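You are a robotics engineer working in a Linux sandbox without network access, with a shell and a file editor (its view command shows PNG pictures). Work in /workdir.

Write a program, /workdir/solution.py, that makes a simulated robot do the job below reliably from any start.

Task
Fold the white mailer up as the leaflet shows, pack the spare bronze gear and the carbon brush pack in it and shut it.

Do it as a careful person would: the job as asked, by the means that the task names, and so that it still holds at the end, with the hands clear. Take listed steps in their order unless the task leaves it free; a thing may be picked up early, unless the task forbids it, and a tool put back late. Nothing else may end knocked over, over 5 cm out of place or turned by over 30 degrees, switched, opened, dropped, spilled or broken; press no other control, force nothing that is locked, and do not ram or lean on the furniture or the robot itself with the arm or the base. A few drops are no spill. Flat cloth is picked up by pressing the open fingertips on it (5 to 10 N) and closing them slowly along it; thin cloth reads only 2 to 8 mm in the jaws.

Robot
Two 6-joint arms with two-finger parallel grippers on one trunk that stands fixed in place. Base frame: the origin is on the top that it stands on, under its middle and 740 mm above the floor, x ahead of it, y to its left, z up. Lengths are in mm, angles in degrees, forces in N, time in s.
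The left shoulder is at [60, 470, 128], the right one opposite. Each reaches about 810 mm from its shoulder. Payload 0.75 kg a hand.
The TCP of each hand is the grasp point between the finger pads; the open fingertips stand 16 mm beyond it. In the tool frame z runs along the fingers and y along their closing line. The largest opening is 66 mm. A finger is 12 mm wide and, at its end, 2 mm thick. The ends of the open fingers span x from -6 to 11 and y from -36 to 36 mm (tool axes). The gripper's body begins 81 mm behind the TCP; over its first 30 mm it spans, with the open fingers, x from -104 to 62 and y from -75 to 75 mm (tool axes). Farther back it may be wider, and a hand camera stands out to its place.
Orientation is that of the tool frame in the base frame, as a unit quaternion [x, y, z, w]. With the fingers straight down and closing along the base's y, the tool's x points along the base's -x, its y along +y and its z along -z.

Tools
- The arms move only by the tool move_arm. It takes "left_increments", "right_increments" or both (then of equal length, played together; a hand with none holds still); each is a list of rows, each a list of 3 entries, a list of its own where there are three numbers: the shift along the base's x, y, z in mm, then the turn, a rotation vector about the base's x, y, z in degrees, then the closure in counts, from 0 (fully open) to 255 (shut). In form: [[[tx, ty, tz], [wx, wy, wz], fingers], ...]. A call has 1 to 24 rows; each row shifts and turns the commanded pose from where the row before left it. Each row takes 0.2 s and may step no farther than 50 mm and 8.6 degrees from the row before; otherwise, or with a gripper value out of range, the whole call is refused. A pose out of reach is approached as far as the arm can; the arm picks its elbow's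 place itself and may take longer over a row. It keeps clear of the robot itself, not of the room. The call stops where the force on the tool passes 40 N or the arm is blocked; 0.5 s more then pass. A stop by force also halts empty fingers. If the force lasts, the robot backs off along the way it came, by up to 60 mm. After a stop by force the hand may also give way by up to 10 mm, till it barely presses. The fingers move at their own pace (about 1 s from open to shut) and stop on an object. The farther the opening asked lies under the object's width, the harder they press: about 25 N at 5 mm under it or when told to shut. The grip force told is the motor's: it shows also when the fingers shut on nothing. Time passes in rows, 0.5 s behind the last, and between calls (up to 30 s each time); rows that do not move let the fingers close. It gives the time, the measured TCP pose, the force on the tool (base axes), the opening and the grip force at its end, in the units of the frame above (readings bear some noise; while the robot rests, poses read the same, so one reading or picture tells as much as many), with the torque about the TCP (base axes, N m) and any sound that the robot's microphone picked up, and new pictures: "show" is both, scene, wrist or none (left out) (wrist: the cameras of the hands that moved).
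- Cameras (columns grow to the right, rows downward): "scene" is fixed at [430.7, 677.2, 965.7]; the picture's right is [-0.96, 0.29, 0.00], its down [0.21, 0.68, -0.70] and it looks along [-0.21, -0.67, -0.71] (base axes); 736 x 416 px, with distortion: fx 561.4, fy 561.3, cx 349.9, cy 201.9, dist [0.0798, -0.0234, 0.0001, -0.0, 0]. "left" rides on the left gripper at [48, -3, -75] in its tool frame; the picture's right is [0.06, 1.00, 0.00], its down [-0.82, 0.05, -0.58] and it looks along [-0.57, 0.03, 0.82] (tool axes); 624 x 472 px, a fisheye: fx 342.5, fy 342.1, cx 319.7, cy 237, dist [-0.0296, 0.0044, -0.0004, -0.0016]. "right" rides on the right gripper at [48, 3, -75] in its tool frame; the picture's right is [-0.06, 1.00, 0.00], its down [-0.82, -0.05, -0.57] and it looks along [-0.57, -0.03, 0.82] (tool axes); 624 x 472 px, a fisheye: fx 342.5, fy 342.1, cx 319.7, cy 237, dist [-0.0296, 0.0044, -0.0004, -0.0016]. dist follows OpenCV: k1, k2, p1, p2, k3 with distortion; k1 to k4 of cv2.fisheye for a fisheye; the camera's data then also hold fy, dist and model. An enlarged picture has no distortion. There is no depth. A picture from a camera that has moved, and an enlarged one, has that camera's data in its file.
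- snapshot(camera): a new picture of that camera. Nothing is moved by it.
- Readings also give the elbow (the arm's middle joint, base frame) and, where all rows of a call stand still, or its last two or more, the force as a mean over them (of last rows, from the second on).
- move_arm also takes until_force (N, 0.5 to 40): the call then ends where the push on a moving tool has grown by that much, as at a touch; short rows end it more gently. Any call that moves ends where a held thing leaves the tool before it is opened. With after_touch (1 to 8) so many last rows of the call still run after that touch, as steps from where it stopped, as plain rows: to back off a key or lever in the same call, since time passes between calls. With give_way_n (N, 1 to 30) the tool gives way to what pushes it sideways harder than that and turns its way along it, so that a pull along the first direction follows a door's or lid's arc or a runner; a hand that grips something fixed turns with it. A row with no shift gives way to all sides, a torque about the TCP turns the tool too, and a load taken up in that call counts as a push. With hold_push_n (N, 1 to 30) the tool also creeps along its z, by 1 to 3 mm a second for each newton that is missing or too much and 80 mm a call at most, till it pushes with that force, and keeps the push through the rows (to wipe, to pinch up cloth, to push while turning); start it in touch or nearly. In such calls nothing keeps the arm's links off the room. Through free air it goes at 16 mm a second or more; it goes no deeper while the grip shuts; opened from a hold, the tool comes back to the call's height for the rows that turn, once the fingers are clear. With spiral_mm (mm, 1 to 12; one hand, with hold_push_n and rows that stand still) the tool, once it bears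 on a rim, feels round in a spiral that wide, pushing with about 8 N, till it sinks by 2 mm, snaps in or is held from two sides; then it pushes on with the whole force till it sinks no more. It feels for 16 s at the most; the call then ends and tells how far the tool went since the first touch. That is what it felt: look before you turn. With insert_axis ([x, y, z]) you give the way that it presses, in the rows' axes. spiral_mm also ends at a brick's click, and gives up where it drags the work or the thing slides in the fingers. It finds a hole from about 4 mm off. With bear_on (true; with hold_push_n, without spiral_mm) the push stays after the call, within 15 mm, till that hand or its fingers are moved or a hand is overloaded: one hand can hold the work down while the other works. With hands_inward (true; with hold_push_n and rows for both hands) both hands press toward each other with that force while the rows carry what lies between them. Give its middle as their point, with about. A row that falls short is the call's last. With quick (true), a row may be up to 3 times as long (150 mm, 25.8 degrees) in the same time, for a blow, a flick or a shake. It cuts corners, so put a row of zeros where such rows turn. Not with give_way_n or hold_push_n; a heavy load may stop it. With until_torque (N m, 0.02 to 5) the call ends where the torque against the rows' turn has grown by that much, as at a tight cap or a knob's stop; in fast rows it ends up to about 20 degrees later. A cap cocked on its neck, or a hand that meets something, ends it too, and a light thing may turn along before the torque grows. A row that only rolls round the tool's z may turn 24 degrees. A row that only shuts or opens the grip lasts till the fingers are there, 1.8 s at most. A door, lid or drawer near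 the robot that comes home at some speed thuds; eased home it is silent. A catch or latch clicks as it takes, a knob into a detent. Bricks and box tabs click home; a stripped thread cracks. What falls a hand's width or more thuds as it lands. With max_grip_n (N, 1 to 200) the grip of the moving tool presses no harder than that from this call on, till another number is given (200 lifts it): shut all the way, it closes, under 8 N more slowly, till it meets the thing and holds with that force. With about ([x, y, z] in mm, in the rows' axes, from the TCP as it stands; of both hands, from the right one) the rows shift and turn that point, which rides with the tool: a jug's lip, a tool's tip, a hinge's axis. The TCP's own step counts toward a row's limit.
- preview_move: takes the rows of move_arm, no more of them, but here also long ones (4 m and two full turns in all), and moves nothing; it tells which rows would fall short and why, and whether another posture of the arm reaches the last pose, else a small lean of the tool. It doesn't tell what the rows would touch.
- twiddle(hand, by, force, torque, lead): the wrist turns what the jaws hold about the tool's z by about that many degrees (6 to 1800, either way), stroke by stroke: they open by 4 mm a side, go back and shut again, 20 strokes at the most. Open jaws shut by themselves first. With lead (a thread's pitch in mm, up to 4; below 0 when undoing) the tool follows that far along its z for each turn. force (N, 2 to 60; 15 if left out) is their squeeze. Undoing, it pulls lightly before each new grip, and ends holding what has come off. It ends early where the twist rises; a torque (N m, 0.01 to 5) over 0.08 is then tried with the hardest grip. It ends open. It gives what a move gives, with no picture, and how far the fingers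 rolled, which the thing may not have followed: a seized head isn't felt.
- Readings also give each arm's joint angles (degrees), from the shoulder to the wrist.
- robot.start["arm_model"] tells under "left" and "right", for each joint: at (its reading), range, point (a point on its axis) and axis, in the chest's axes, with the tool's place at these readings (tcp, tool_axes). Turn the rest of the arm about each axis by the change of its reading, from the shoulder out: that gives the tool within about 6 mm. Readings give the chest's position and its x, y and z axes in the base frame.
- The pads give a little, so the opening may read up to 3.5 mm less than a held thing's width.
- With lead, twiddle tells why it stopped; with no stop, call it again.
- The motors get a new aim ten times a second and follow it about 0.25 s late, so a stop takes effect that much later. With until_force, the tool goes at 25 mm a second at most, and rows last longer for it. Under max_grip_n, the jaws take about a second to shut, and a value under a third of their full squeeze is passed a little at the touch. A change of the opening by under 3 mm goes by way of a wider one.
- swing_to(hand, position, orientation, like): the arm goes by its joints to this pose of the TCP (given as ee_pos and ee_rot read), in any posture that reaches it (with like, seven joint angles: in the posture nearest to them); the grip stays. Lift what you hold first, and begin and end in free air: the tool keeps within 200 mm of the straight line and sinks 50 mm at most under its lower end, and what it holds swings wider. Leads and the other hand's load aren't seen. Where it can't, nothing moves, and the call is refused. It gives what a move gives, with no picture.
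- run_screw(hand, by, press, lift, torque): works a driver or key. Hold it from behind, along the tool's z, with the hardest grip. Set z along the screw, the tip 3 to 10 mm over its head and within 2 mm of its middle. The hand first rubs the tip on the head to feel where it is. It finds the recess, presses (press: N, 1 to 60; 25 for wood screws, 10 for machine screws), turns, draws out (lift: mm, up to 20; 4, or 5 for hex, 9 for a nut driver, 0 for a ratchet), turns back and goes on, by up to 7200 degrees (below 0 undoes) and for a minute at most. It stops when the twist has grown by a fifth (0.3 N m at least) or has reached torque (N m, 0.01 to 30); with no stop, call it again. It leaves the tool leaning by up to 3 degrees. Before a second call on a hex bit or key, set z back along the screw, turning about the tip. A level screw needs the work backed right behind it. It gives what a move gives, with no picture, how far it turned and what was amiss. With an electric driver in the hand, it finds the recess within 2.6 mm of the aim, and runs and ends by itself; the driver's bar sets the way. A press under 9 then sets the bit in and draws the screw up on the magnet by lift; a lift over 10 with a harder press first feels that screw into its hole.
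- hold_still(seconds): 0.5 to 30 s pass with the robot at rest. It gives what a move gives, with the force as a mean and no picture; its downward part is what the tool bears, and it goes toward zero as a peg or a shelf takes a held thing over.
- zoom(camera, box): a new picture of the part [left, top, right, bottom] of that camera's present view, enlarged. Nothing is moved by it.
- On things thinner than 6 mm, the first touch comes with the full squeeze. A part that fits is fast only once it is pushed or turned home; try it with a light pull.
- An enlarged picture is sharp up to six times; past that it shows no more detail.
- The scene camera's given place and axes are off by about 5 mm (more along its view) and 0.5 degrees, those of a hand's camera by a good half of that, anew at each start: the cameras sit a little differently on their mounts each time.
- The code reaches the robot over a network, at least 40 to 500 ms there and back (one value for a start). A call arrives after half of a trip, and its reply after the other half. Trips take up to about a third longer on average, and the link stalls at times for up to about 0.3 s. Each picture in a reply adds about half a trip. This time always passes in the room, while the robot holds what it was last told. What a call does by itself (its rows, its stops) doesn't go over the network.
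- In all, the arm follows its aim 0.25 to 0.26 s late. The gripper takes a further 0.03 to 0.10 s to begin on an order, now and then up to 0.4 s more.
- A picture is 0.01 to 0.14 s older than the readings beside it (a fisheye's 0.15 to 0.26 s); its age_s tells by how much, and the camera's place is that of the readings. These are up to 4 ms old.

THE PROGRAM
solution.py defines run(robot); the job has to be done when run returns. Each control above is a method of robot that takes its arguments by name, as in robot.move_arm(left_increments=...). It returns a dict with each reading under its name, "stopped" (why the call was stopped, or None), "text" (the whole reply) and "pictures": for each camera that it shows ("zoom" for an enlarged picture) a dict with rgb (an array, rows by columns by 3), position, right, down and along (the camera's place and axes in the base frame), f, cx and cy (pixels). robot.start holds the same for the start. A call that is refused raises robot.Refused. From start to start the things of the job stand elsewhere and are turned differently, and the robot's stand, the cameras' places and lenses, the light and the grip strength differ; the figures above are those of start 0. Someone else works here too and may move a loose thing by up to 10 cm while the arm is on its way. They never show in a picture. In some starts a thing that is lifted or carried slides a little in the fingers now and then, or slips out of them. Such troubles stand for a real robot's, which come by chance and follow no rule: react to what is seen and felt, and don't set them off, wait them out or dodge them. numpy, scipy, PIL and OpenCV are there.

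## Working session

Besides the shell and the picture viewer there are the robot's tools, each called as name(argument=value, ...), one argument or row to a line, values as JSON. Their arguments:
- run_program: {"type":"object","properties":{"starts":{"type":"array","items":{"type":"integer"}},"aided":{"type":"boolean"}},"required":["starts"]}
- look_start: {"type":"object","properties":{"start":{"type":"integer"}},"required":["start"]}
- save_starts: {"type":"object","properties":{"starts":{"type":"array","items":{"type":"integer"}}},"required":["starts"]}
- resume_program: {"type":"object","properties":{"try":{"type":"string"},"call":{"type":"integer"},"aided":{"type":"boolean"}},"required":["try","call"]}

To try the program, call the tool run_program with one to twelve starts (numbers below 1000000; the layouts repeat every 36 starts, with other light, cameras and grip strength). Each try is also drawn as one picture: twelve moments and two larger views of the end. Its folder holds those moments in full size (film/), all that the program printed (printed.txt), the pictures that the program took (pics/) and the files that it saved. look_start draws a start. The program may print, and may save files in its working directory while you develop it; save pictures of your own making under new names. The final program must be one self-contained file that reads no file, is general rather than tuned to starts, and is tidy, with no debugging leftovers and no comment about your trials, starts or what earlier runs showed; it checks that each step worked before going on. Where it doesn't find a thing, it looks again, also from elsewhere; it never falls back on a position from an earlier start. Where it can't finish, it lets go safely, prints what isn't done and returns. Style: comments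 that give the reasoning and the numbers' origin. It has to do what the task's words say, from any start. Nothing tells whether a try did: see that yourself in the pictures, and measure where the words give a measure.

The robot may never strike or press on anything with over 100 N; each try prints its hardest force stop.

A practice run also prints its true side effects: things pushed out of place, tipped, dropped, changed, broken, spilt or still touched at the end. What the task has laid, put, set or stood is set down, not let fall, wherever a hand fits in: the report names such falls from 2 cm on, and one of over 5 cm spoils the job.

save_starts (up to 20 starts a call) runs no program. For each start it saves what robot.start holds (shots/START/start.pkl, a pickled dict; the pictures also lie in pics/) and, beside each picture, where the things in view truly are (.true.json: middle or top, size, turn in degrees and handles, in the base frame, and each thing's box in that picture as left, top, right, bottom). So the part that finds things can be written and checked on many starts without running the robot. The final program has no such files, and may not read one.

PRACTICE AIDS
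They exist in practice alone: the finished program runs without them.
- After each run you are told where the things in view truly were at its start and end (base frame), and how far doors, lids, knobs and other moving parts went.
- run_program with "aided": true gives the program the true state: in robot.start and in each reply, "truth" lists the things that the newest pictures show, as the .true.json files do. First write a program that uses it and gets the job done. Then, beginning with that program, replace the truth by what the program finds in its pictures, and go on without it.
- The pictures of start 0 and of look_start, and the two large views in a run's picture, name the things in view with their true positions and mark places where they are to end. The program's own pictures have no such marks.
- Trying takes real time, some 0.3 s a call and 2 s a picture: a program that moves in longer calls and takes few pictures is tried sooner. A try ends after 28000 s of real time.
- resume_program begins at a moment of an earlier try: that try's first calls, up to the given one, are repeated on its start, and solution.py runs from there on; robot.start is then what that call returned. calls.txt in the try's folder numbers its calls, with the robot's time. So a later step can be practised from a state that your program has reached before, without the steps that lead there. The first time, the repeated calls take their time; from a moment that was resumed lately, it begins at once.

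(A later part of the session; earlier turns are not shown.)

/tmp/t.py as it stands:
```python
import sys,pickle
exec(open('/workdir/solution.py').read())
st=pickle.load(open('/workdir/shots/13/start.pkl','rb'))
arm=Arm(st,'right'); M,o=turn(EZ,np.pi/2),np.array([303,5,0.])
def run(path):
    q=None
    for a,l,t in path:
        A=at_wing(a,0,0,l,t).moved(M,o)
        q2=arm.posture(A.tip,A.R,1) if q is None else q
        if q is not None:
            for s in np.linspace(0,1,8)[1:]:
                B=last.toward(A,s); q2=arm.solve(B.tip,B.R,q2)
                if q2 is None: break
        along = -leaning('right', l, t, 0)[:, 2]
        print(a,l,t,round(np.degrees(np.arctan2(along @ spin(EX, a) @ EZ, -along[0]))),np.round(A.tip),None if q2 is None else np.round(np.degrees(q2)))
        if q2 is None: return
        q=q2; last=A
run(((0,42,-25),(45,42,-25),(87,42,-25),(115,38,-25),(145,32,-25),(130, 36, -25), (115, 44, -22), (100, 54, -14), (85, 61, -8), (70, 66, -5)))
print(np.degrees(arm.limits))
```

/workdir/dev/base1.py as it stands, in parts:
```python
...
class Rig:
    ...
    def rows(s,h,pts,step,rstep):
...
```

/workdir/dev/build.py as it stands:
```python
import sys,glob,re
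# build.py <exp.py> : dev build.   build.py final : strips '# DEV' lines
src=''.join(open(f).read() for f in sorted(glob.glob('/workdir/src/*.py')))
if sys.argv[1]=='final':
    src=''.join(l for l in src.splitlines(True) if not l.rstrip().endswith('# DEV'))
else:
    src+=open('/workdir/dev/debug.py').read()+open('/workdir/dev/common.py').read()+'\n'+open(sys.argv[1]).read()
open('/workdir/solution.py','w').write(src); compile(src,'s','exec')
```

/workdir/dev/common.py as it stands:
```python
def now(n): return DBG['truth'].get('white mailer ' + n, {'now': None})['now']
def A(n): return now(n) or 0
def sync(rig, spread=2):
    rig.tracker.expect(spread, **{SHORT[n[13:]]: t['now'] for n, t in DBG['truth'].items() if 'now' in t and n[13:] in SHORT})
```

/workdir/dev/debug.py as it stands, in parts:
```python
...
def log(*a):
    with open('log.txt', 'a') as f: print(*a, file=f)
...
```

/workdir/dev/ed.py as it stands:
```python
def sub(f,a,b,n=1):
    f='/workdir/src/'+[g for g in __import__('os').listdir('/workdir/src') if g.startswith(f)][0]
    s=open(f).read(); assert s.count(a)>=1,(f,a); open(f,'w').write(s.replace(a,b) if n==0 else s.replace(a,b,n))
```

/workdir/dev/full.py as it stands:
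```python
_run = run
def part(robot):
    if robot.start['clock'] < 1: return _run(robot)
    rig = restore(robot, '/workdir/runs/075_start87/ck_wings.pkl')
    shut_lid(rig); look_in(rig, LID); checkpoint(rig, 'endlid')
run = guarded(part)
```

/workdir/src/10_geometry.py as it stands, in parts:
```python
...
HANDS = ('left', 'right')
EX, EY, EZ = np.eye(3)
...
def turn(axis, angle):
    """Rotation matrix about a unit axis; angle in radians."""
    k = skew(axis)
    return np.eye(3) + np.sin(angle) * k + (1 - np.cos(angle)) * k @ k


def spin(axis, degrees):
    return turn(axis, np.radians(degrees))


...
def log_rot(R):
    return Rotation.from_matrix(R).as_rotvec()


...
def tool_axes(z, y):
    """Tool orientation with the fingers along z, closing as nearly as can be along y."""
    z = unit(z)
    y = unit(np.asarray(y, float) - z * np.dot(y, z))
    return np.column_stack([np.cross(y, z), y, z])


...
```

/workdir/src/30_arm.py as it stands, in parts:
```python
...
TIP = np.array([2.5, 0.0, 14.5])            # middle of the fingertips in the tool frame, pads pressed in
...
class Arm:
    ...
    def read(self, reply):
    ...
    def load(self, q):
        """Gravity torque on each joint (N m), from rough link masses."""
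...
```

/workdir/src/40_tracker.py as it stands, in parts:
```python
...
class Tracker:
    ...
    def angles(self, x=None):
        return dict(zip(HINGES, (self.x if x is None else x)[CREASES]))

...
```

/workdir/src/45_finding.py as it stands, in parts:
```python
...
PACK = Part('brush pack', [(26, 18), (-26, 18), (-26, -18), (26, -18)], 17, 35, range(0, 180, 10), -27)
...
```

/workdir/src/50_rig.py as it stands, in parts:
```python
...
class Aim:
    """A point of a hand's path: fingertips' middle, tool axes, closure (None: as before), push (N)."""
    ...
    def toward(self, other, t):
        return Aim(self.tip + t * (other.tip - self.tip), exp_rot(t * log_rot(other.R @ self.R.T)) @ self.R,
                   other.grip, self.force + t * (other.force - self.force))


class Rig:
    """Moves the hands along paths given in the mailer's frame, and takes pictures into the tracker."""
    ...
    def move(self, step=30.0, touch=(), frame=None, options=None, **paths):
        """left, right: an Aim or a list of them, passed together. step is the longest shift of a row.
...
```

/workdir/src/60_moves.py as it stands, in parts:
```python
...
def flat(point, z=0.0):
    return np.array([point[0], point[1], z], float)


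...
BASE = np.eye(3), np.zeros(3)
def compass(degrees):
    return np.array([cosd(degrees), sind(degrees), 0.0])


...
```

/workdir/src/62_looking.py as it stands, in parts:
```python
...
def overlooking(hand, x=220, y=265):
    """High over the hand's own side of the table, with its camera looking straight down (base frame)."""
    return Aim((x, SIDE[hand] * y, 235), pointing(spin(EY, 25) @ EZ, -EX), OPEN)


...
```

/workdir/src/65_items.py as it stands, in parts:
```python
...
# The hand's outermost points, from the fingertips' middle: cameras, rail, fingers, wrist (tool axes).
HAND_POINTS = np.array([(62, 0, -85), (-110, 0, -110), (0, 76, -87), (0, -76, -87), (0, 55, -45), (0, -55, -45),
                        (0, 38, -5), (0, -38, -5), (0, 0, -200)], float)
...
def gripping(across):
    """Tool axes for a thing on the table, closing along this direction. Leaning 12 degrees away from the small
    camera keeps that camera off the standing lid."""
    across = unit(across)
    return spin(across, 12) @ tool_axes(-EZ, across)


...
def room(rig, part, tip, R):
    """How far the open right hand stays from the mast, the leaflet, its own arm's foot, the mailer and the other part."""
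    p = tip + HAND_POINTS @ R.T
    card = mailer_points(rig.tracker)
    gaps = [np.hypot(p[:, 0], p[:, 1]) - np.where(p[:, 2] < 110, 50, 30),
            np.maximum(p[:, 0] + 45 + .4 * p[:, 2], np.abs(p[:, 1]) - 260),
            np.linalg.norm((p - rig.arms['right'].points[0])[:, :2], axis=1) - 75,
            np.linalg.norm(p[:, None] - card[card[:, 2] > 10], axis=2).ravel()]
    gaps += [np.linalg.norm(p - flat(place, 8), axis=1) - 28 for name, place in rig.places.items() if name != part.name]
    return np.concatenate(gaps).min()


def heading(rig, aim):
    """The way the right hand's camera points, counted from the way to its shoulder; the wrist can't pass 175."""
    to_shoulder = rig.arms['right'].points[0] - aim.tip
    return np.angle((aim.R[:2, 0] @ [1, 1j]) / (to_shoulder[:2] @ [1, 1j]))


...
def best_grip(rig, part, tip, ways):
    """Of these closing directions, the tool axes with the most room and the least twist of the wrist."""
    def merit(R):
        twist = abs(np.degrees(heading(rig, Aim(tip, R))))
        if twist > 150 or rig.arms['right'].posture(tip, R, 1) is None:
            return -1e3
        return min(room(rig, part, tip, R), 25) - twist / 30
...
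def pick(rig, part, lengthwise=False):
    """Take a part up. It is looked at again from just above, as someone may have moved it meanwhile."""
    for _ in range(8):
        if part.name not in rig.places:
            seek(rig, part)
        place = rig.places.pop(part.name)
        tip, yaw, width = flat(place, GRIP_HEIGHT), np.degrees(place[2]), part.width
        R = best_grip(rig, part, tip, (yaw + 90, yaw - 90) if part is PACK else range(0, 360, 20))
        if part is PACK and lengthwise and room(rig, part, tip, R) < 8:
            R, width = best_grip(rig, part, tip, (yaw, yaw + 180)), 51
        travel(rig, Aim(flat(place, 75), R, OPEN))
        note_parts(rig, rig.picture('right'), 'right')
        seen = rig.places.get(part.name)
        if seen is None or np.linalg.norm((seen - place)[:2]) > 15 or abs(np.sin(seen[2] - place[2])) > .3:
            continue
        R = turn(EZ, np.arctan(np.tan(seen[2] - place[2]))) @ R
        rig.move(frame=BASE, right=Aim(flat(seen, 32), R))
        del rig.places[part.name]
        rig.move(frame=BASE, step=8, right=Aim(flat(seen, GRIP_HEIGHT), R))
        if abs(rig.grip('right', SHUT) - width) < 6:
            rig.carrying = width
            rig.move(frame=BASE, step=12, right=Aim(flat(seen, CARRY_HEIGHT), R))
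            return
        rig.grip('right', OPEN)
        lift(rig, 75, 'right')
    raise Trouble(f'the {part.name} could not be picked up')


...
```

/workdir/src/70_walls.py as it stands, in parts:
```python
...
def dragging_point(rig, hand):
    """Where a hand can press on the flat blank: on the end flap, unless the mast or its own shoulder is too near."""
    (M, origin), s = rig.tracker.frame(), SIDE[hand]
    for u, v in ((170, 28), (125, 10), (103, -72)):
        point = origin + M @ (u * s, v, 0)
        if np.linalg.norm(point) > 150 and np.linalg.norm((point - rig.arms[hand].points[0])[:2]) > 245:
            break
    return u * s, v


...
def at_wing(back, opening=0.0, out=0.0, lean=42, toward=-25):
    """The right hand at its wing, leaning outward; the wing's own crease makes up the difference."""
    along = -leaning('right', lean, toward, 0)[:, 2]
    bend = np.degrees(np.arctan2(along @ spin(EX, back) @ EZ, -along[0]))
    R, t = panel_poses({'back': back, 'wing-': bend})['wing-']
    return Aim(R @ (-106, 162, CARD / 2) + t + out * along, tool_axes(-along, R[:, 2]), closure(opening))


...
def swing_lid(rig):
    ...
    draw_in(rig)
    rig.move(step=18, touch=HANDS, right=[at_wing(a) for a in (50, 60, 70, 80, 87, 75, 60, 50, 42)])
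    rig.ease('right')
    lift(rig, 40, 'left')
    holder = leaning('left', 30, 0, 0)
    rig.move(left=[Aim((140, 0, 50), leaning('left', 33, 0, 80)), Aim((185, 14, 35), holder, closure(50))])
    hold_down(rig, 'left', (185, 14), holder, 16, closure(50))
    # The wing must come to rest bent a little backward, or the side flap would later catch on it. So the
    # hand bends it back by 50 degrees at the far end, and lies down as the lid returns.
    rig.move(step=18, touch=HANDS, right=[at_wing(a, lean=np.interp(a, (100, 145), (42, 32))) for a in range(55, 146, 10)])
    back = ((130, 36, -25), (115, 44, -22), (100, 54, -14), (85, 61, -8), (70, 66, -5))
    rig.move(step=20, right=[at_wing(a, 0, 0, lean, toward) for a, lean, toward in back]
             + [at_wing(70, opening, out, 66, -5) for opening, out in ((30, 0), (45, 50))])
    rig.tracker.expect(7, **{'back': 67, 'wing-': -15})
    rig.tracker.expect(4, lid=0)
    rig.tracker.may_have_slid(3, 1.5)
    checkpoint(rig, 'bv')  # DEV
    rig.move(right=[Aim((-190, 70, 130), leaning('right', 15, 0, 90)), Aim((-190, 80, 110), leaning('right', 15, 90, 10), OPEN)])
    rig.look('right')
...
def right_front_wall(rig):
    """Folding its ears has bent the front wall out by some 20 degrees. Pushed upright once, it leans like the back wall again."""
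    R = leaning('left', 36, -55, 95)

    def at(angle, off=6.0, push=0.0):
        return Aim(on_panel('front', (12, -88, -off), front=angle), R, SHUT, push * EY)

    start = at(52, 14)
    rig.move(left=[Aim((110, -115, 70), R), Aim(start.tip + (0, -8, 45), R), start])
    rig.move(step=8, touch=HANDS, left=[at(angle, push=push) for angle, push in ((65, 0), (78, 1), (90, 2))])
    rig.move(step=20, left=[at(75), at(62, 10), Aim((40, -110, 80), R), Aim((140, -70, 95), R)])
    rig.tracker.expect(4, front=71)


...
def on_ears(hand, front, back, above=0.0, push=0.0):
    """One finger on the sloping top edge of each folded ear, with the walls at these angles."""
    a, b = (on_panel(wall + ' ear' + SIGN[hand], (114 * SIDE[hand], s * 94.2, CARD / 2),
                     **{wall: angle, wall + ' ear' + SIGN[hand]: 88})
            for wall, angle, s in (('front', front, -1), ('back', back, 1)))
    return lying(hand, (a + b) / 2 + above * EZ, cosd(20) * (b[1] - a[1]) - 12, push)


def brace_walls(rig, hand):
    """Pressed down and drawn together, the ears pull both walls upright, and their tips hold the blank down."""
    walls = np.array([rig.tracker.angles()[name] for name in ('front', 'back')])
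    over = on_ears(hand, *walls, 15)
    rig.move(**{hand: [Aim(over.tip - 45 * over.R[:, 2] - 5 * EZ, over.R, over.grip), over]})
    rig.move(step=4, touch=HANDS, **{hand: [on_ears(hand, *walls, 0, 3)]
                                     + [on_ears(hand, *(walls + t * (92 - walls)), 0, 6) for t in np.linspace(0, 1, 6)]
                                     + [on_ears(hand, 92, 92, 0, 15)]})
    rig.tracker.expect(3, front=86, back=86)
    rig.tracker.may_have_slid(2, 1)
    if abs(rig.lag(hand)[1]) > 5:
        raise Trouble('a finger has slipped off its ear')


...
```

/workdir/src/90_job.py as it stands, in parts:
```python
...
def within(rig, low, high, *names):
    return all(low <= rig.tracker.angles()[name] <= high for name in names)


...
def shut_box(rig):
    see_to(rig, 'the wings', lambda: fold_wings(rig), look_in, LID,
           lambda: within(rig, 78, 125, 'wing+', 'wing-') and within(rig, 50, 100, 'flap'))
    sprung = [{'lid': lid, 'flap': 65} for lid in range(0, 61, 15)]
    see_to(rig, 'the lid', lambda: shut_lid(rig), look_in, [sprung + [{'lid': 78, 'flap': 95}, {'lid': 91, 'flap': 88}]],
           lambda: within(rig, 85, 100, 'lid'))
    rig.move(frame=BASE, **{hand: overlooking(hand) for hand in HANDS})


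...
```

```bash
cd /tmp; python3 - <<'EOF'
s=open('/tmp/t.py').read().split('run(((0')[0]
exec(s)
for l,t in ((42,-25),(42,-10),(36,-10),(36,0),(30,10),(42,10),(36,15),(45,25)):
    run(((0,42,-25),(45,42,-25),(87,42,-25),(115,(42+l)/2,(t-25)/2),(145,l,t))) if 0 else None
import io,contextlib
for l,t in ((42,-25),(42,-10),(36,-10),(36,0),(30,10),(42,10),(36,15),(45,25),(28,25)):
    f=io.StringIO()
    with contextlib.redirect_stdout(f): run(((0,42,-25),(45,42,-25),(87,42,-25),(115,(42+l)/2,(t-25)/2),(145,l,t)))
    print(f.getvalue().split('\n')[-2])
run(((0,42,-25),(45,42,-25),(87,42,-25),(115,40,-15),(145,38,0),(130, 42, -5), (115, 48, -8), (100, 54, -10), (85, 61, -8), (70, 66, -5)))
EOF
```

```text
145 42 -25 -36 [335. -94.  83.] [ 36.  19. 102.  49.  61. 156.]
145 42 -10 -39 [334. -93.  84.] [ 38.  13. 111.  53.  48. 156.]
145 36 -10 -46 [332. -90.  87.] [ 41.  13. 107.  42.  49. 170.]
145 36 0 -48 [332. -89.  87.] [ 43.  10. 111.  41.  41. 174.]
145 30 10 -57 [330. -85.  90.] None
145 42 10 -46 [332. -91.  86.] [ 44.   7. 119.  53.  29. 161.]
145 36 15 -53 [331. -87.  89.] None
145 45 25 -50 [332. -89.  88.] [ 50.   4. 125.  53.  13. 165.]
145 28 25 -63 [329. -82.  91.] None
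0 42 -25 51 [141. -88.  28.] [ 60.   8. 133.  72.  35.  -6.]
45 42 -25 50 [193. -89. 100.] [ 52.   2. 123.  53.  48.  40.]
87 42 -25 28 [264. -97. 115.] [ 42.   7. 113.  49.  58.  77.]
115 40 -15 -16 [ 293. -100.  108.] [ 41.   7. 114.  48.  51. 128.]
145 38 0 -46 [332. -90.  87.] [ 42.  10. 113.  45.  40. 168.]
130 42 -5 -33 [312. -95. 100.] [ 41.   7. 116.  52.  43. 145.]
115 48 -8 -14 [ 294. -100.  108.] [ 40.   5. 121.  63.  45. 112.]
100 54 -10 3 [ 275. -101.  113.] [ 39.   4. 126.  73.  48.  80.]
85 61 -8 11 [ 251. -100.  115.] [ 40.   2. 133.  88.  48.  49.]
70 66 -5 13 [ 223. -100.  110.] [ 44.   0. 141. 105.  47.  21.]
```

```bash
cd /workdir; cat > /tmp/e.py <<'EOF'
exec(open('/workdir/dev/ed.py').read())
sub('70','''hand bends it back by 50 degrees at the far end''','''hand bends it back by 42 degrees at the far end''')
sub('70','''[at_wing(a, lean=np.interp(a, (100, 145), (42, 32))) for a in range(55, 146, 10)]''','''[at_wing(a, toward=np.interp(a, (95, 145), (-25, 2))) for a in range(55, 146, 10)]''')
sub('70','''((130, 36, -25), (115, 44, -22), (100, 54, -14), (85, 61, -8), (70, 66, -5))''','''((130, 45, -3), (115, 49, -7), (100, 55, -10), (85, 61, -8), (70, 66, -5))''')
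sub('70','''    start = at(52, 14)
    rig.move(left=[Aim((110, -115, 70), R), Aim(start.tip + (0, -8, 45), R), start])
''','''    start = at(50, 14)
    rig.move(left=[Aim((110, -120, 70), R), Aim(start.tip + (0, -27, 35), R), Aim(start.tip - 17 * EY, R), start])
''')
sub('70','''[on_ears(hand, *(walls + t * (92 - walls)), 0, 6) for t in np.linspace(0, 1, 6)]
                                     + [on_ears(hand, 92, 92, 0, 15)]''','''[on_ears(hand, *(walls + t * (upright - walls)), 0, 6) for t in np.linspace(0, 1, 6)]
                                     + [on_ears(hand, *upright, 0, 15)]''')
sub('70','''    walls = np.array([rig.tracker.angles()[name] for name in ('front', 'back')])
    over''','''    walls, upright = np.array([rig.tracker.angles()[name] for name in ('front', 'back')]), np.array([92, 90])
    over''')
EOF
python3 /tmp/e.py; python3 dev/build.py dev/full.py; Q=1 python3 dev/fake.py 13 | head -60; cat src/45_finding.py | sed -n 1,119p | head -125; grep -v '^#' runs/080_start164/log.txt | tail -12 | cut -c1-250
```

```text
#65  r jointstep -18
#86  r rail-lid -1, r rail-w- -1, r cam-w- -1, r rail-flap -1, r d405-flap -1, r wrist-flap -1, r d405-lid -1, r wrist-lid -0, r wrist-w- 1
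#87  r rail-lid -1, r rail-w- -1
#88  r rail-lid -1, r rail-w- -1, r wrist-lid -0, r wrist-flap -1, r d405-flap -1, r wrist-w- -1, r rail-flap -1, r d405-lid -1, r cam-w- 0
#96  l rail-w+ -1, r rail-w- 1
#104  r jointstep -17, r rail-table 18
#105  r rail-table 18
#106  r rail-table 18
#119  l jointstep -17, l rail-table 18
#120  l rail-table 18
#121  l rail-table 17
#151  r jointstep -16
#159  hands 9
#192  l jointstep -16
#200  hands 20
  set gear [217.  32.   8.]
  set brush pack [217. -22.   8.]
#277  l jointstep -23
#279  r cam-lid 2, r cam-flap -1, r rail-lid 3, r rail-flap 1, r cam-w- 0
#280  r rail-flap 1, r cam-flap 5
#281  r rail-flap 4
#283  r rail-flap -1
#284  r rail-flap -1
#285  r rail-flap -1
#286  r rail-flap -1
#287  r rail-flap -1
#289  r rail-flap -1
#292  l jointstep -23
The mailer is folded, packed and shut.
time 602
NOTE done


# ---------------------------------------------------------------- finding things anywhere on the table
GRID = 4.0
TABLE = np.stack(np.meshgrid(np.arange(-280, 600, GRID), np.arange(-560, 560, GRID), 0, indexing='ij'), -1)[:, :, 0]


def project(points, cam, pose):
    """Pixel places; what lies behind the camera goes outside the picture."""
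    return np.where(((points - pose[0]) @ pose[1][:, 2] > 20)[..., None], cam.project(points, pose), -1e3)


def search_mailer(tracker, cam, source, yaws, within=1e3):
    """How well the mailer's outline, as it is folded now, fits a picture's edges at best, and where (x, y, yaw)."""
    pose = tracker.camera_pose(cam, source)
    px = project(TABLE + CARD * EZ, cam, pose)
    light, clear = (sample(image, px) for image in edge_images(cam.rgb))
    slopes = (np.gradient(light, axis=0) + 1j * np.gradient(light, axis=1)) * (cv2.erode(clear, np.ones((3, 3))) > .99)[..., None]
    slopes /= np.maximum(np.abs(slopes), .1)
    # Squared, a slope is the same whichever side of the edge is the brighter.
    signed, unsigned = slopes[..., 0], (slopes ** 2).mean(-1)
    maps = [cv2.GaussianBlur(image, (0, 0), 1) for image in (signed.real, signed.imag, unsigned.real, unsigned.imag)]

    def shadow(points):                     # where the line of sight through them meets the table, as x + iy
        return (pose[0] + (points - pose[0]) * (pose[0][2] - CARD) / (pose[0][2] - points[:, 2:]))[:, :2] @ [1, 1j]

    best, x, half = (-1, None), tracker.x.copy(), 80
    for x[2] in yaws:
        points, tangents, normals, _, kinds = tracker.edges(x, pose[0])
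        at, along = (shadow(points) - x[:2] @ [1, 1j]) / GRID, shadow(points + tangents) - shadow(points)
        cell = np.rint(np.c_[at.real, at.imag]).astype(int) + half
        used = (np.abs(cell - half) <= half).all(1)
        inward, across = -normals[:, :2] * (kinds == BRIGHT)[:, None], -np.exp(2j * np.angle(along)) * (kinds == PLAIN)
        kernel = np.zeros((4, 2 * half + 1, 2 * half + 1), np.float32)
        kernel[:, cell[used, 0], cell[used, 1]] = np.c_[inward, across.real, across.imag][used].T
        score = sum(cv2.filter2D(image, -1, k, borderType=cv2.BORDER_CONSTANT) for image, k in zip(maps, kernel) if k.any())
        score *= np.linalg.norm(TABLE[..., :2] - x[:2], axis=-1) < within
        cell = np.unravel_index(score.argmax(), score.shape)
        if score[cell] > best[0]:
            best = score[cell], (*TABLE[cell][:2], x[2])
    log('   search', source, np.round(best[0]), np.array(best[1]) * [1, 1, 57.3])  # DEV
    return best


def table_edge(tracker, cams):
    """The x at which the top ends: the first line across it where the wood's colour drops in some channel."""
    xs, steps, card = np.arange(270, 480, 2.0), [], mailer_points(tracker)
    for hand, cam in cams.items():
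        points = np.stack(np.meshgrid(xs, np.arange(-150, 151, 5.0) + cam.p[1], 0), -1)[:, :, 0]
        px = project(points, cam, tracker.camera_pose(cam, hand))
        light = sample(np.log(cam.rgb.astype(np.float32) + 20), px)
        bare = (sample(edge_images(cam.rgb)[1], px) > .9) & (np.linalg.norm(points[:, :, None] - card, axis=-1).min(-1) > 15)
        steps.append(np.ma.array((light[:, :-4] - light[:, 4:]).max(-1), mask=~(bare[:, :-4] & bare[:, 4:])))
    step = np.ma.median(np.ma.vstack(steps), 0).filled(0)
    first = np.argmax(step > .2)
    log('   edge', xs[2:-2][first], step[first - 3:first + 7] * 10)  # DEV
    return np.average(xs[2:-2][first:first + 5], weights=np.maximum(step[first:first + 5], 0)) if step.max() > .2 else None


def yellowness(rgb):
    """1 where a picture is clearly yellower than the wooden top, or glares as bronze does; 0 on the top itself."""
    red, green, blue = np.moveaxis(np.log(cv2.GaussianBlur(rgb.astype(np.float32), (0, 0), .7) + 10), -1, 0)
    yellow = (red + green) / 2 - blue
    wood = (yellow > .15) & (yellow < .8) & (red > green) & (red > np.log(90))
    if wood.mean() < .02:
        return np.zeros_like(red)
    top = np.median(yellow[wood])
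    glare = np.clip(green - np.percentile(green[wood], 90) - .08, 0, 1) * (yellow > .6 * top)
    return np.clip((yellow - top - .1) / .25 + glare / .15, 0, 1)


class Part:
    """A thing to be packed: its outline from above, its height, the width it is gripped by, its place in the box."""

    def __init__(self, name, outline, height, width, yaws, berth):
        self.name, self.outline = name, outline_samples(np.array(outline, float), gap=3)
        self.height, self.width, self.yaws, self.berth = height, width, np.radians(yaws), berth

    def fit(self, cam, pose, like, place):
        """The place (x, y, yaw) near this one where the silhouette stands out most, and by how much (0 to 1)."""
        place, yaws = np.array([place[0], place[1], 0.0]), self.yaws
        for count, mm, off in ((4, 3.0, 5), (3, 1.0, 2.5)):
            shifts = mm * np.arange(-count, count + 1)
            tries = place + np.stack(np.meshgrid(shifts, shifts, yaws), -1).reshape(-1, 3)
            turns = np.exp(1j * tries[:, 2:])
            at = tries[:, :1] + 1j * tries[:, 1:2] + turns * (self.outline[:, :2] @ [1, 1j])
            out = turns * (self.outline[:, 2:] @ [1, 1j])
            z = self.height * (((pose[0][:2] @ [1, 1j] - at) / out).real < 0)     # the near side shows its foot
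            inner, outer = (sample(like, project(np.stack([p.real, p.imag, z], -1), cam, pose))
                            for p in (at - off * out, at + off * out))
            score = (inner - outer).mean(1)
            place, yaws = tries[score.argmax()], (yaws - yaws.mean()) / 12
        return place, score.max()


# Sizes were measured on rectified pictures (mm).
GEAR = Part('gear', [23 * np.array([cosd(a), sind(a)]) for a in range(0, 360, 15)], 16, 46, [0], 27)
PACK = Part('brush pack', [(26, 18), (-26, 18), (-26, -18), (26, -18)], 17, 35, range(0, 180, 10), -27)
PARTS = (GEAR, PACK)


def spot_parts(tracker, cam, source):
    """name -> (place, score) of the parts that a picture shows. A blob is the part whose shape fits it better."""
    pose, like = tracker.camera_pose(cam, source), yellowness(cam.rgb)
    px = project(TABLE + 10 * EZ, cam, pose)
    radius = GRID * np.hypot(*np.indices((25, 25)) - 12)
    core, ring = radius < 19, (radius > 39) & (radius < 48)
    blobs = cv2.filter2D(sample(like, px), -1, core / core.sum() - 2.5 * ring / ring.sum()) * (TABLE[..., 0] < 440)
    found = {}
    for _ in range(6):
        cell = np.unravel_index(blobs.argmax(), blobs.shape)
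        if blobs[cell] < .4:
            break
        blobs[np.linalg.norm(TABLE - TABLE[cell], axis=-1) < 40] = 0
        place, score, name = max((part.fit(cam, pose, like, TABLE[cell]) + (part.name,) for part in PARTS), key=lambda f: f[1])
        if score > found.get(name, (None, .47))[1]:         # a yellow stripe on the floor scores about 0.4
            found[name] = place, score
    log('   spot', source, *[f'{n} {p[0] * [1, 1, 57.3]} {p[1]:.2f}' for n, p in found.items()])  # DEV
    return found
   spot right gear [ 117. -206.    0.] 0.89
   spot right brush pack [  -1.  -121.    17.1] 1.00 gear [ 117. -205.    0.] 1.00
   spot right gear [ 116. -206.    0.] 1.00
   ! right hand out of reach, approached as far as the arm can: row 12 (row 12: the arm would meet the robot's body; short by 27.0 mm and 5.0 degrees)
NOTE making room a pose was out of reach
== checkpoint making_room call 58 97s M(188,96) y69 
   spot right gear [ 250. -335.    0.] 0.96
   spot right brush pack [  -1.  -121.    17.1] 1.00 gear [ 249. -334.    0.] 0.90
   ! right hand out of reach, approached as far as the arm can: row 14 (row 14: the arm would meet the robot's body; short by 14.0 mm and 6.0 degrees)
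NOTE making room a pose was out of reach
== checkpoint making_room call 77 133s M(188,96) y69 
Trouble making room has not worked
```

look_start(
  start=164,
)

```text
clock: 0.0
left_ee_pos: [331.9, 117.7, 205.1]
left_ee_rot: [0.004, 1.0, 0.006, -0.004]
left_force: [0.1, 0.5, -0.8]
left_moment: [-0.02, -0.01, -0.02]
left_width: 66.0
left_gripper_force: 0.1
left_joint angles: [52.3, 17.7, 0.0, 70.6, 0.0, 92.7, 51.9]
left_elbow: [151.0, 353.0, 396.1]
right_ee_pos: [360.3, -209.6, 206.4]
right_ee_rot: [-0.002, 1.0, -0.004, -0.004]
right_force: [-0.2, -0.5, -0.7]
right_moment: [-0.03, -0.01, -0.02]
right_width: 66.0
right_gripper_force: 0.1
right_joint angles: [41.0, 7.9, 0.0, 84.2, 0.0, 88.6, 40.7]
right_elbow: [136.0, -403.9, 417.1]
chest position: [-0.0, -0.3, 128.2]
chest axes: [[1.0, -0.0004, 0.0], [0.0004, 1.0, 0.0], [0.0, 0.0, 1.0]]
pictures: runs/081_start164/pics/000_scene.png, runs/081_start164/pics/000_right.png, runs/081_start164/pics/000_left.png
```

View /workdir/runs/081_start164/pics/000_scene.png

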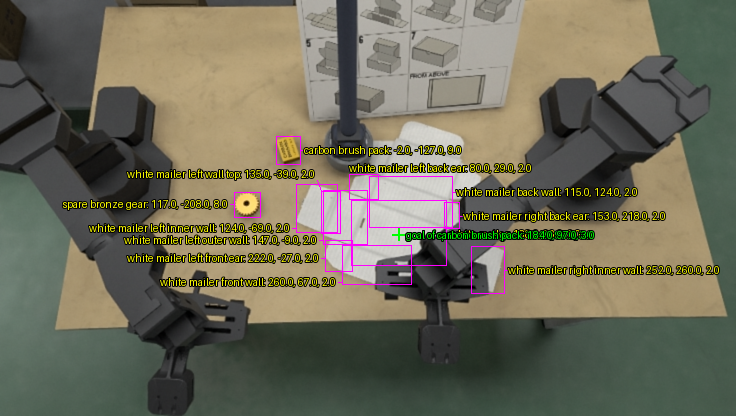

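```bash
cd /workdir; python3 - <<'EOF'
import json,glob
for s in range(36):
    T={}
    for f in glob.glob(f'shots/{s}/pics/*.true.json'):
        for t in json.load(open(f))['things']: T[t['name']]=[round(x) for x in (*t.get('centre',(0,0))[:2],t.get('yaw',0))]
    print(s,T.get('white mailer'),T.get('spare bronze gear'),T.get('carbon brush pack'),end=' | ' if s%2==0 else '\n')
EOF
grep -B3 -A1 "out of reach" runs/080_start164/log.txt | cut -c1-200 | head -12
```

```text
0 [238, -30, 102] [14, -265, -96] [133, -237, 85] | 1 [179, 40, 121] [158, -294, -13] [75, -135, 38]
2 [201, 163, 60] [39, -128, 49] [169, -112, 91] | 3 [193, 19, 54] [327, -222, 83] [214, -303, -50]
4 [271, 137, 95] [151, -163, -1] [109, -278, -34] | 5 [221, 126, 103] [156, -218, -158] [37, -128, -50]
6 [184, 131, 114] [139, -175, -70] [9, -127, -4] | 7 [178, 26, 103] [100, -226, 54] [-4, -201, -104]
8 [148, -18, 98] [59, -282, -42] [236, -333, 26] | 9 [265, 104, 69] [68, -198, 114] [339, -214, 145]
10 [224, 83, 127] [228, -277, -133] [33, -241, 81] | 11 [214, 117, 123] [170, -243, -128] None
12 [189, 21, 116] [177, -223, -77] [80, -225, 59] | 13 [237, 1, 68] [192, -319, 16] [15, -268, 66]
14 [162, 7, 62] [83, -320, -109] [230, -427, -132] | 15 [223, 96, 64] [172, -201, 98] [18, -252, 0]
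16 [189, 172, 128] [22, -104, -8] [236, -234, -130] | 17 [246, -22, 78] [45, -252, 66] [152, -339, -165]
18 [177, 11, 75] [119, -224, 170] [20, -177, -100] | 19 [158, 55, 59] [46, -159, -162] [144, -238, -65]
20 [188, 96, 69] [117, -208, -133] [-2, -127, -162] | 21 [189, -2, 111] [-1, -263, 57] [235, -359, 130]
22 [184, 50, 76] [62, -134, 116] [197, -210, 5] | 23 [215, 63, 94] [72, -209, 57] [184, -243, 174]
24 [292, -15, 83] [156, -242, 40] [166, -330, 93] | 25 [213, 17, 119] [250, -226, -122] [0, -201, -167]
26 [191, 117, 55] [15, -146, -125] [217, -126, -134] | 27 [173, 36, 79] [207, -269, -6] [27, -141, -93]
28 [-4, -154, -99] [55, 216, -100] [235, 170, 131] | 29 [198, 109, 124] [242, -245, 131] [46, -224, 176]
30 [249, 65, 73] [271, -242, -104] None | 31 [177, 54, 61] None [280, -250, -118]
32 [247, 25, 93] [277, -340, -72] [60, -215, 138] | 33 [195, 60, 93] [37, -129, -55] [96, -293, -30]
34 [280, 72, 121] [133, -177, -122] [249, -224, -2] | 35 [144, 60, 122] [57, -269, -99] [139, -362, -165]
#44 74s/149 R[-376.6 -216.8    5.3] e[-0.4 -0.   0.3] F[0 0 7] w46.9 | 
#45 76s/151 R[-376.5 -217.1    4.3] e[-0.4 -0.4 -0.7] F[ 2 -2  4] | 
#46 77s/153 R[-376.1 -217.6   76.5] e[ 0.  -0.9  1.5] F[ 0  0 -6] | 
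   ! right hand out of reach, approached as far as the arm can: row 12 (row 12: the arm would meet the robot's body; short by 27.0 mm and 5.0 degrees)
#47 81s/158 R[-291.9   47.3   75.3] e[0. 0. 0.] F[-7 -5 -1] | 
NOTE making room a pose was out of reach
#48 82s/160 L[178.6  13.7 234. ] e[-0.1 -0.  -0.1] F[ 0 -4  0] | 
--
   spot right gear [ 250. -335.    0.] 0.96
#63 109s/207 R[-316.3  -62.6  233.3] e[-0.6 -0.6 -1.7] F[ 9 -2  4] | 
   spot right brush pack [  -1.  -121.    17.1] 1.00 gear [ 249. -334.    0.] 0.90
   ! right hand out of reach, approached as far as the arm can: row 14 (row 14: the arm would meet the robot's body; short by 14.0 mm and 6.0 degrees)
```

```bash
cd /workdir; cat > dev/e_prev.py <<'EOF'
def run(robot):
    rig = Rig(robot)
    rig.move(frame=BASE, **{hand: overlooking(hand) for hand in HANDS})
    arm = rig.arms['right']
    rig.move(frame=BASE, right=Aim((30, -260, 120), gripping(EY)))
    out = []
    import pickle
    first = True
    for place in ((0, -127), (22, -104), (0, -160)):
        for lean in (0, 12, 25):
            for way in range(0, 360, 20):
                across = compass(way); R = spin(across, lean) @ tool_axes(-EZ, across)
                tw = np.degrees(heading(rig, Aim(flat(place), R)))
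                if abs(tw) > 168: continue
                now = rig.goal['right']
                a = Aim((30, -260, 120), R); m = now.toward(a, .5)
                m.R = turn(EZ, (heading(rig, now) + heading(rig, a)) / 2 - heading(rig, m)) @ m.R
                rows, (p0, R0) = [], arm.command
                for aim in (m, a, Aim(flat(place, 75), R), Aim(flat(place, 6), R)):
                    p = aim.tip - aim.R @ TIP
                    rows.append([(p - p0).tolist(), np.degrees(log_rot(aim.R @ R0.T)).tolist(), 0]); p0, R0 = p, aim.R
                r = robot.preview_move(right_increments=rows)
                out.append((place, lean, way, tw, R, r['text']))
                if first and 'short' in r['text']: log(r); first = False
    pickle.dump(out, open('prev.pkl', 'wb'))
EOF
python3 dev/build.py dev/e_prev.py
```

```text
(no output)
```

run_program(
  starts=[164],
)

```text
start 164: the program ran to its end; ended at 59 s after 149 calls; force stops 0; side effects: none; picture: runs/082_start164/film.png
truly, at the start (base frame, mm): white mailer middle [188.0, 96.0, 2.0], turned 69.0 degrees; spare bronze gear middle [117.0, -208.0, 8.0], turned -133.0 degrees; white mailer inside top [184.0, 97.0, 3.0], turned 69.0 degrees; carbon brush pack middle [-2.0, -127.0, 9.0], turned -162.0 degrees; white mailer right front ear middle [296.0, 162.0, 2.0], turned to -0.0 degrees (shut 90.0, open 0.0); white mailer front wall middle [260.0, 67.0, 2.0], turned to 0.0 degrees (shut 90.0, open 0.0); white mailer right outer wall middle [229.0, 200.0, 2.0], turned to -0.0 degrees (shut 90.0, open 0.0); white mailer right wall top middle [241.0, 230.0, 2.0], turned to -0.0 degrees (shut 90.0, open 0.0); white mailer left front ear middle [222.0, -27.0, 2.0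], turned to -0.0 degrees (shut 90.0, open 0.0); white mailer right inner wall middle [252.0, 260.0, 2.0], turned to -0.0 degrees (shut 90.0, open 0.0); white mailer right back ear middle [153.0, 218.0, 2.0], turned to 0.0 degrees (shut 90.0, open 0.0); white mailer left outer wall middle [147.0, -9.0, 2.0], turned to -0.0 degrees (shut 90.0, open 0.0); white mailer back wall middle [115.0, 124.0, 2.0], turned to -0.0 degrees (shut 90.0, open 0.0); white mailer left wall top middle [135.0, -39.0, 2.0], turned to -0.0 degrees (shut 90.0, open 0.0); white mailer left back ear middle [80.0, 29.0, 2.0], turned to 0.0 degrees (shut 90.0, open 0.0); white mailer left inner wall middle [124.0, -69.0, 2.0], turned to -0.0 degrees (shut 90.0, open 0.0)
truly, at the end (base frame, mm): white mailer middle [188.0, 96.0, 2.0], turned 69.0 degrees; spare bronze gear middle [117.0, -208.0, 8.0], turned -133.0 degrees; white mailer inside top [184.0, 97.0, 3.0], turned 69.0 degrees; carbon brush pack middle [-2.0, -127.0, 9.0], turned -162.0 degrees; white mailer right wall top middle [241.0, 230.0, 2.0], turned to -0.0 degrees (shut 90.0, open 0.0); white mailer right inner wall middle [252.0, 260.0, 2.0], turned to -0.0 degrees (shut 90.0, open 0.0); white mailer right outer wall middle [229.0, 200.0, 2.0], turned to -0.0 degrees (shut 90.0, open 0.0); white mailer right back ear middle [153.0, 218.0, 2.0], turned to 0.0 degrees (shut 90.0, open 0.0); white mailer left inner wall middle [124.0, -69.0, 2.0], turned to -0.0 degrees (shut 90.0, open 0.0); white mailer right front ear middle [296.0, 162.0, 2.0], turned to -0.0 degrees (shut 90.0, open 0.0); white mailer right lid wing middle [78.0, 238.0, 2.0], turned to 0.0 degrees (shut 90.0, open 0.0); white mailer left wall top middle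 [135.0, -39.0, 2.0], turned to -0.0 degrees (shut 90.0, open 0.0); white mailer back wall middle [115.0, 124.0, 2.0], turned to -0.0 degrees (shut 90.0, open 0.0); white mailer front wall middle [260.0, 67.0, 2.0], turned to 0.0 degrees (shut 90.0, open 0.0); white mailer lid middle [44.0, 152.0, 2.0], turned to -0.0 degrees (shut 90.0, open 0.0); white mailer left outer wall middle [147.0, -9.0, 2.0], turned to -0.0 degrees (shut 90.0, open 0.0)
truly, parts that move: white mailer right front ear turns from 90 (shut) to 0 (open) degrees: -0 at the start, -0 to -0 on the way, -0 at the end; white mailer front wall turns from 90 (shut) to 0 (open) degrees: 0 at the start, 0 to 0 on the way, 0 at the end; white mailer right outer wall turns from 90 (shut) to 0 (open) degrees: -0 at the start, -0 to -0 on the way, -0 at the end; white mailer right wall top turns from 90 (shut) to 0 (open) degrees: -0 at the start, -0 to -0 on the way, -0 at the end; white mailer left front ear turns from 90 (shut) to 0 (open) degrees: -0 at the start, -0 to -0 on the way, -0 at the end; white mailer right inner wall turns from 90 (shut) to 0 (open) degrees: -0 at the start, -0 to -0 on the way, -0 at the end; white mailer right back ear turns from 90 (shut) to 0 (open) degrees: 0 at the start, 0 to 0 on the way, 0 at the end; white mailer left outer wall turns from 90 (shut) to 0 (open) degrees: -0 at the start, -0 to -0 on the way, -0 at the end
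```

```bash
cd /workdir; head -c 700 runs/082_start164/log.txt | tail -c 1; grep -v '^#' runs/082_start164/log.txt | head -3 | cut -c1-700; python3 - <<'EOF'
import pickle,re,numpy as np
o=pickle.load(open('runs/082_start164/prev.pkl','rb'))
print([t for *_,t in o if 'short' not in t][0][:300])
last=None
for place,lean,way,tw,R,t in sorted(o,key=lambda x:(x[0],x[1],x[3])):
    if (place,lean)!=last: print('\n',place,lean,end=': '); last=(place,lean)
    m=re.findall(r'row (\d)[^\n]*?short by ([\d.]+)',t)
    print(f'{tw:.0f}:'+('ok' if not m else ('B' if 'body' in t else 'x')+m[0][0]+'/'+str(round(float(m[0][1])))),end=' ')
EOF
```

```text
r{'stopped': None, 'text': "right hand would fall short: row 4 (row 4: the arm would meet the robot's body; short by 64.0 mm and 0.0 degrees; no clear posture reaches the last pose from here; it does with the tool turned by [0.0, 15.0, 0.0] degrees about the base axes)", 'right hand would fall short': "row 4 (row 4: the arm would meet the robot's body; short by 64.0 mm and 0.0 degrees; no clear posture reaches the last pose from here; it does with the tool turned by [0.0, 15.0, 0.0] degrees about the base axes)", 'pictures': {}}
every row is in reach

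 (0, -160) 0: -151:ok -131:ok -111:ok -91:ok -71:ok -51:ok -31:ok -11:ok 9:ok 29:ok 49:ok 69:ok 89:ok 109:ok 129:ok 149:ok 
 (0, -160) 12: -151:ok -131:ok -111:ok -91:ok -71:ok -51:ok -31:ok -11:B4/63 9:ok 29:ok 49:ok 69:ok 89:ok 109:ok 129:ok 149:ok 
 (0, -160) 25: -151:ok -131:ok -111:ok -91:ok -71:ok -51:ok -31:B4/26 -11:B3/24 9:B3/14 29:ok 49:ok 69:ok 89:ok 109:ok 129:ok 149:ok 
 (0, -127) 0: -150:ok -130:ok -110:ok -90:ok -70:ok -50:ok -30:ok -10:B4/64 10:B4/70 30:ok 50:ok 70:ok 90:ok 110:ok 130:ok 150:ok 
 (0, -127) 12: -150:ok -130:ok -110:ok -90:ok -70:ok -50:ok -30:B4/7 -10:B3/29 10:B3/31 30:ok 50:ok 70:ok 90:ok 110:ok 130:ok 150:ok 
 (0, -127) 25: -150:ok -130:ok -110:ok -90:ok -70:ok -50:ok -30:B4/29 -10:B3/56 10:B3/54 30:ok 50:ok 70:ok 90:ok 110:ok 130:ok 150:ok 
 (22, -104) 0: -166:ok -146:ok -126:ok -106:B4/7 -86:B4/6 -66:B4/11 -46:ok -26:ok -6:B4/43 14:B3/19 34:B3/19 54:ok 74:B4/9 94:ok 114:ok 134:ok 154:ok 
 (22, -104) 12: -166:ok -146:ok -126:ok -106:ok -86:B4/6 -66:B4/18 -46:B4/28 -26:ok -6:B4/58 14:B3/48 34:B3/36 54:B4/9 74:B4/16 94:ok 114:ok 134:ok 154:ok 
 (22, -104) 25: -166:ok -146:ok -126:ok -106:ok -86:ok -66:B4/24 -46:B4/64 -26:B3/11 -6:B3/51 14:B3/72 34:B3/34 54:B4/69 74:B4/59 94:ok 114:ok 134:ok 154:ok 
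```

```bash
cd /workdir; cat > /tmp/e.py <<'EOF'
exec(open('/workdir/dev/ed.py').read())
sub('65','''(-110, 0, -110), (0, 76, -87)''','''(-118, 0, -90), (-118, 0, -150), (0, 76, -87)''')
sub('65','''np.where(p[:, 2] < 110, 50, 30)''','''np.where(p[:, 2] < 70, 50, 30)''')
sub('65','''        if part is PACK and lengthwise and room(rig, part, tip, R) < 8:
            R, width = best_grip(rig, part, tip, (yaw, yaw + 180)), 51
''','''        if part is PACK and lengthwise:
            other = best_grip(rig, part, tip, (yaw, yaw + 180))
            if room(rig, part, tip, R) < min(8, room(rig, part, tip, other)):
                R, width = other, 51
''')
sub('65','twist > 150','twist > 158')
sub('70','((170, 28), (125, 10), (103, -72))','((170, 28), (125, 10), (103, -72), (55, -78))')
sub('90',"""[sprung + [{'lid': 78, 'flap': 95}, {'lid': 91, 'flap': 88}]],
           lambda: within(rig, 85, 100, 'lid'))""","""[sprung + [{'lid': 91, 'flap': 88}]],
           lambda: within(rig, 83, 100, 'lid'))""")
EOF
python3 /tmp/e.py; python3 dev/build.py dev/full.py; for s in 20 16 2 6 26 27 5 33; do echo -n "$s: "; Q=1 python3 dev/fake.py $s | grep -E "mast|base|leaf|NOTE|Trouble|Error" | tr '\n' ';' | cut -c1-300; echo; done
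```

```text
20: NOTE done;

16: NOTE done;

2: NOTE done;

6: NOTE done;

26: NOTE done;

27: NOTE done;

5: NOTE done;

33: NOTE done;
```

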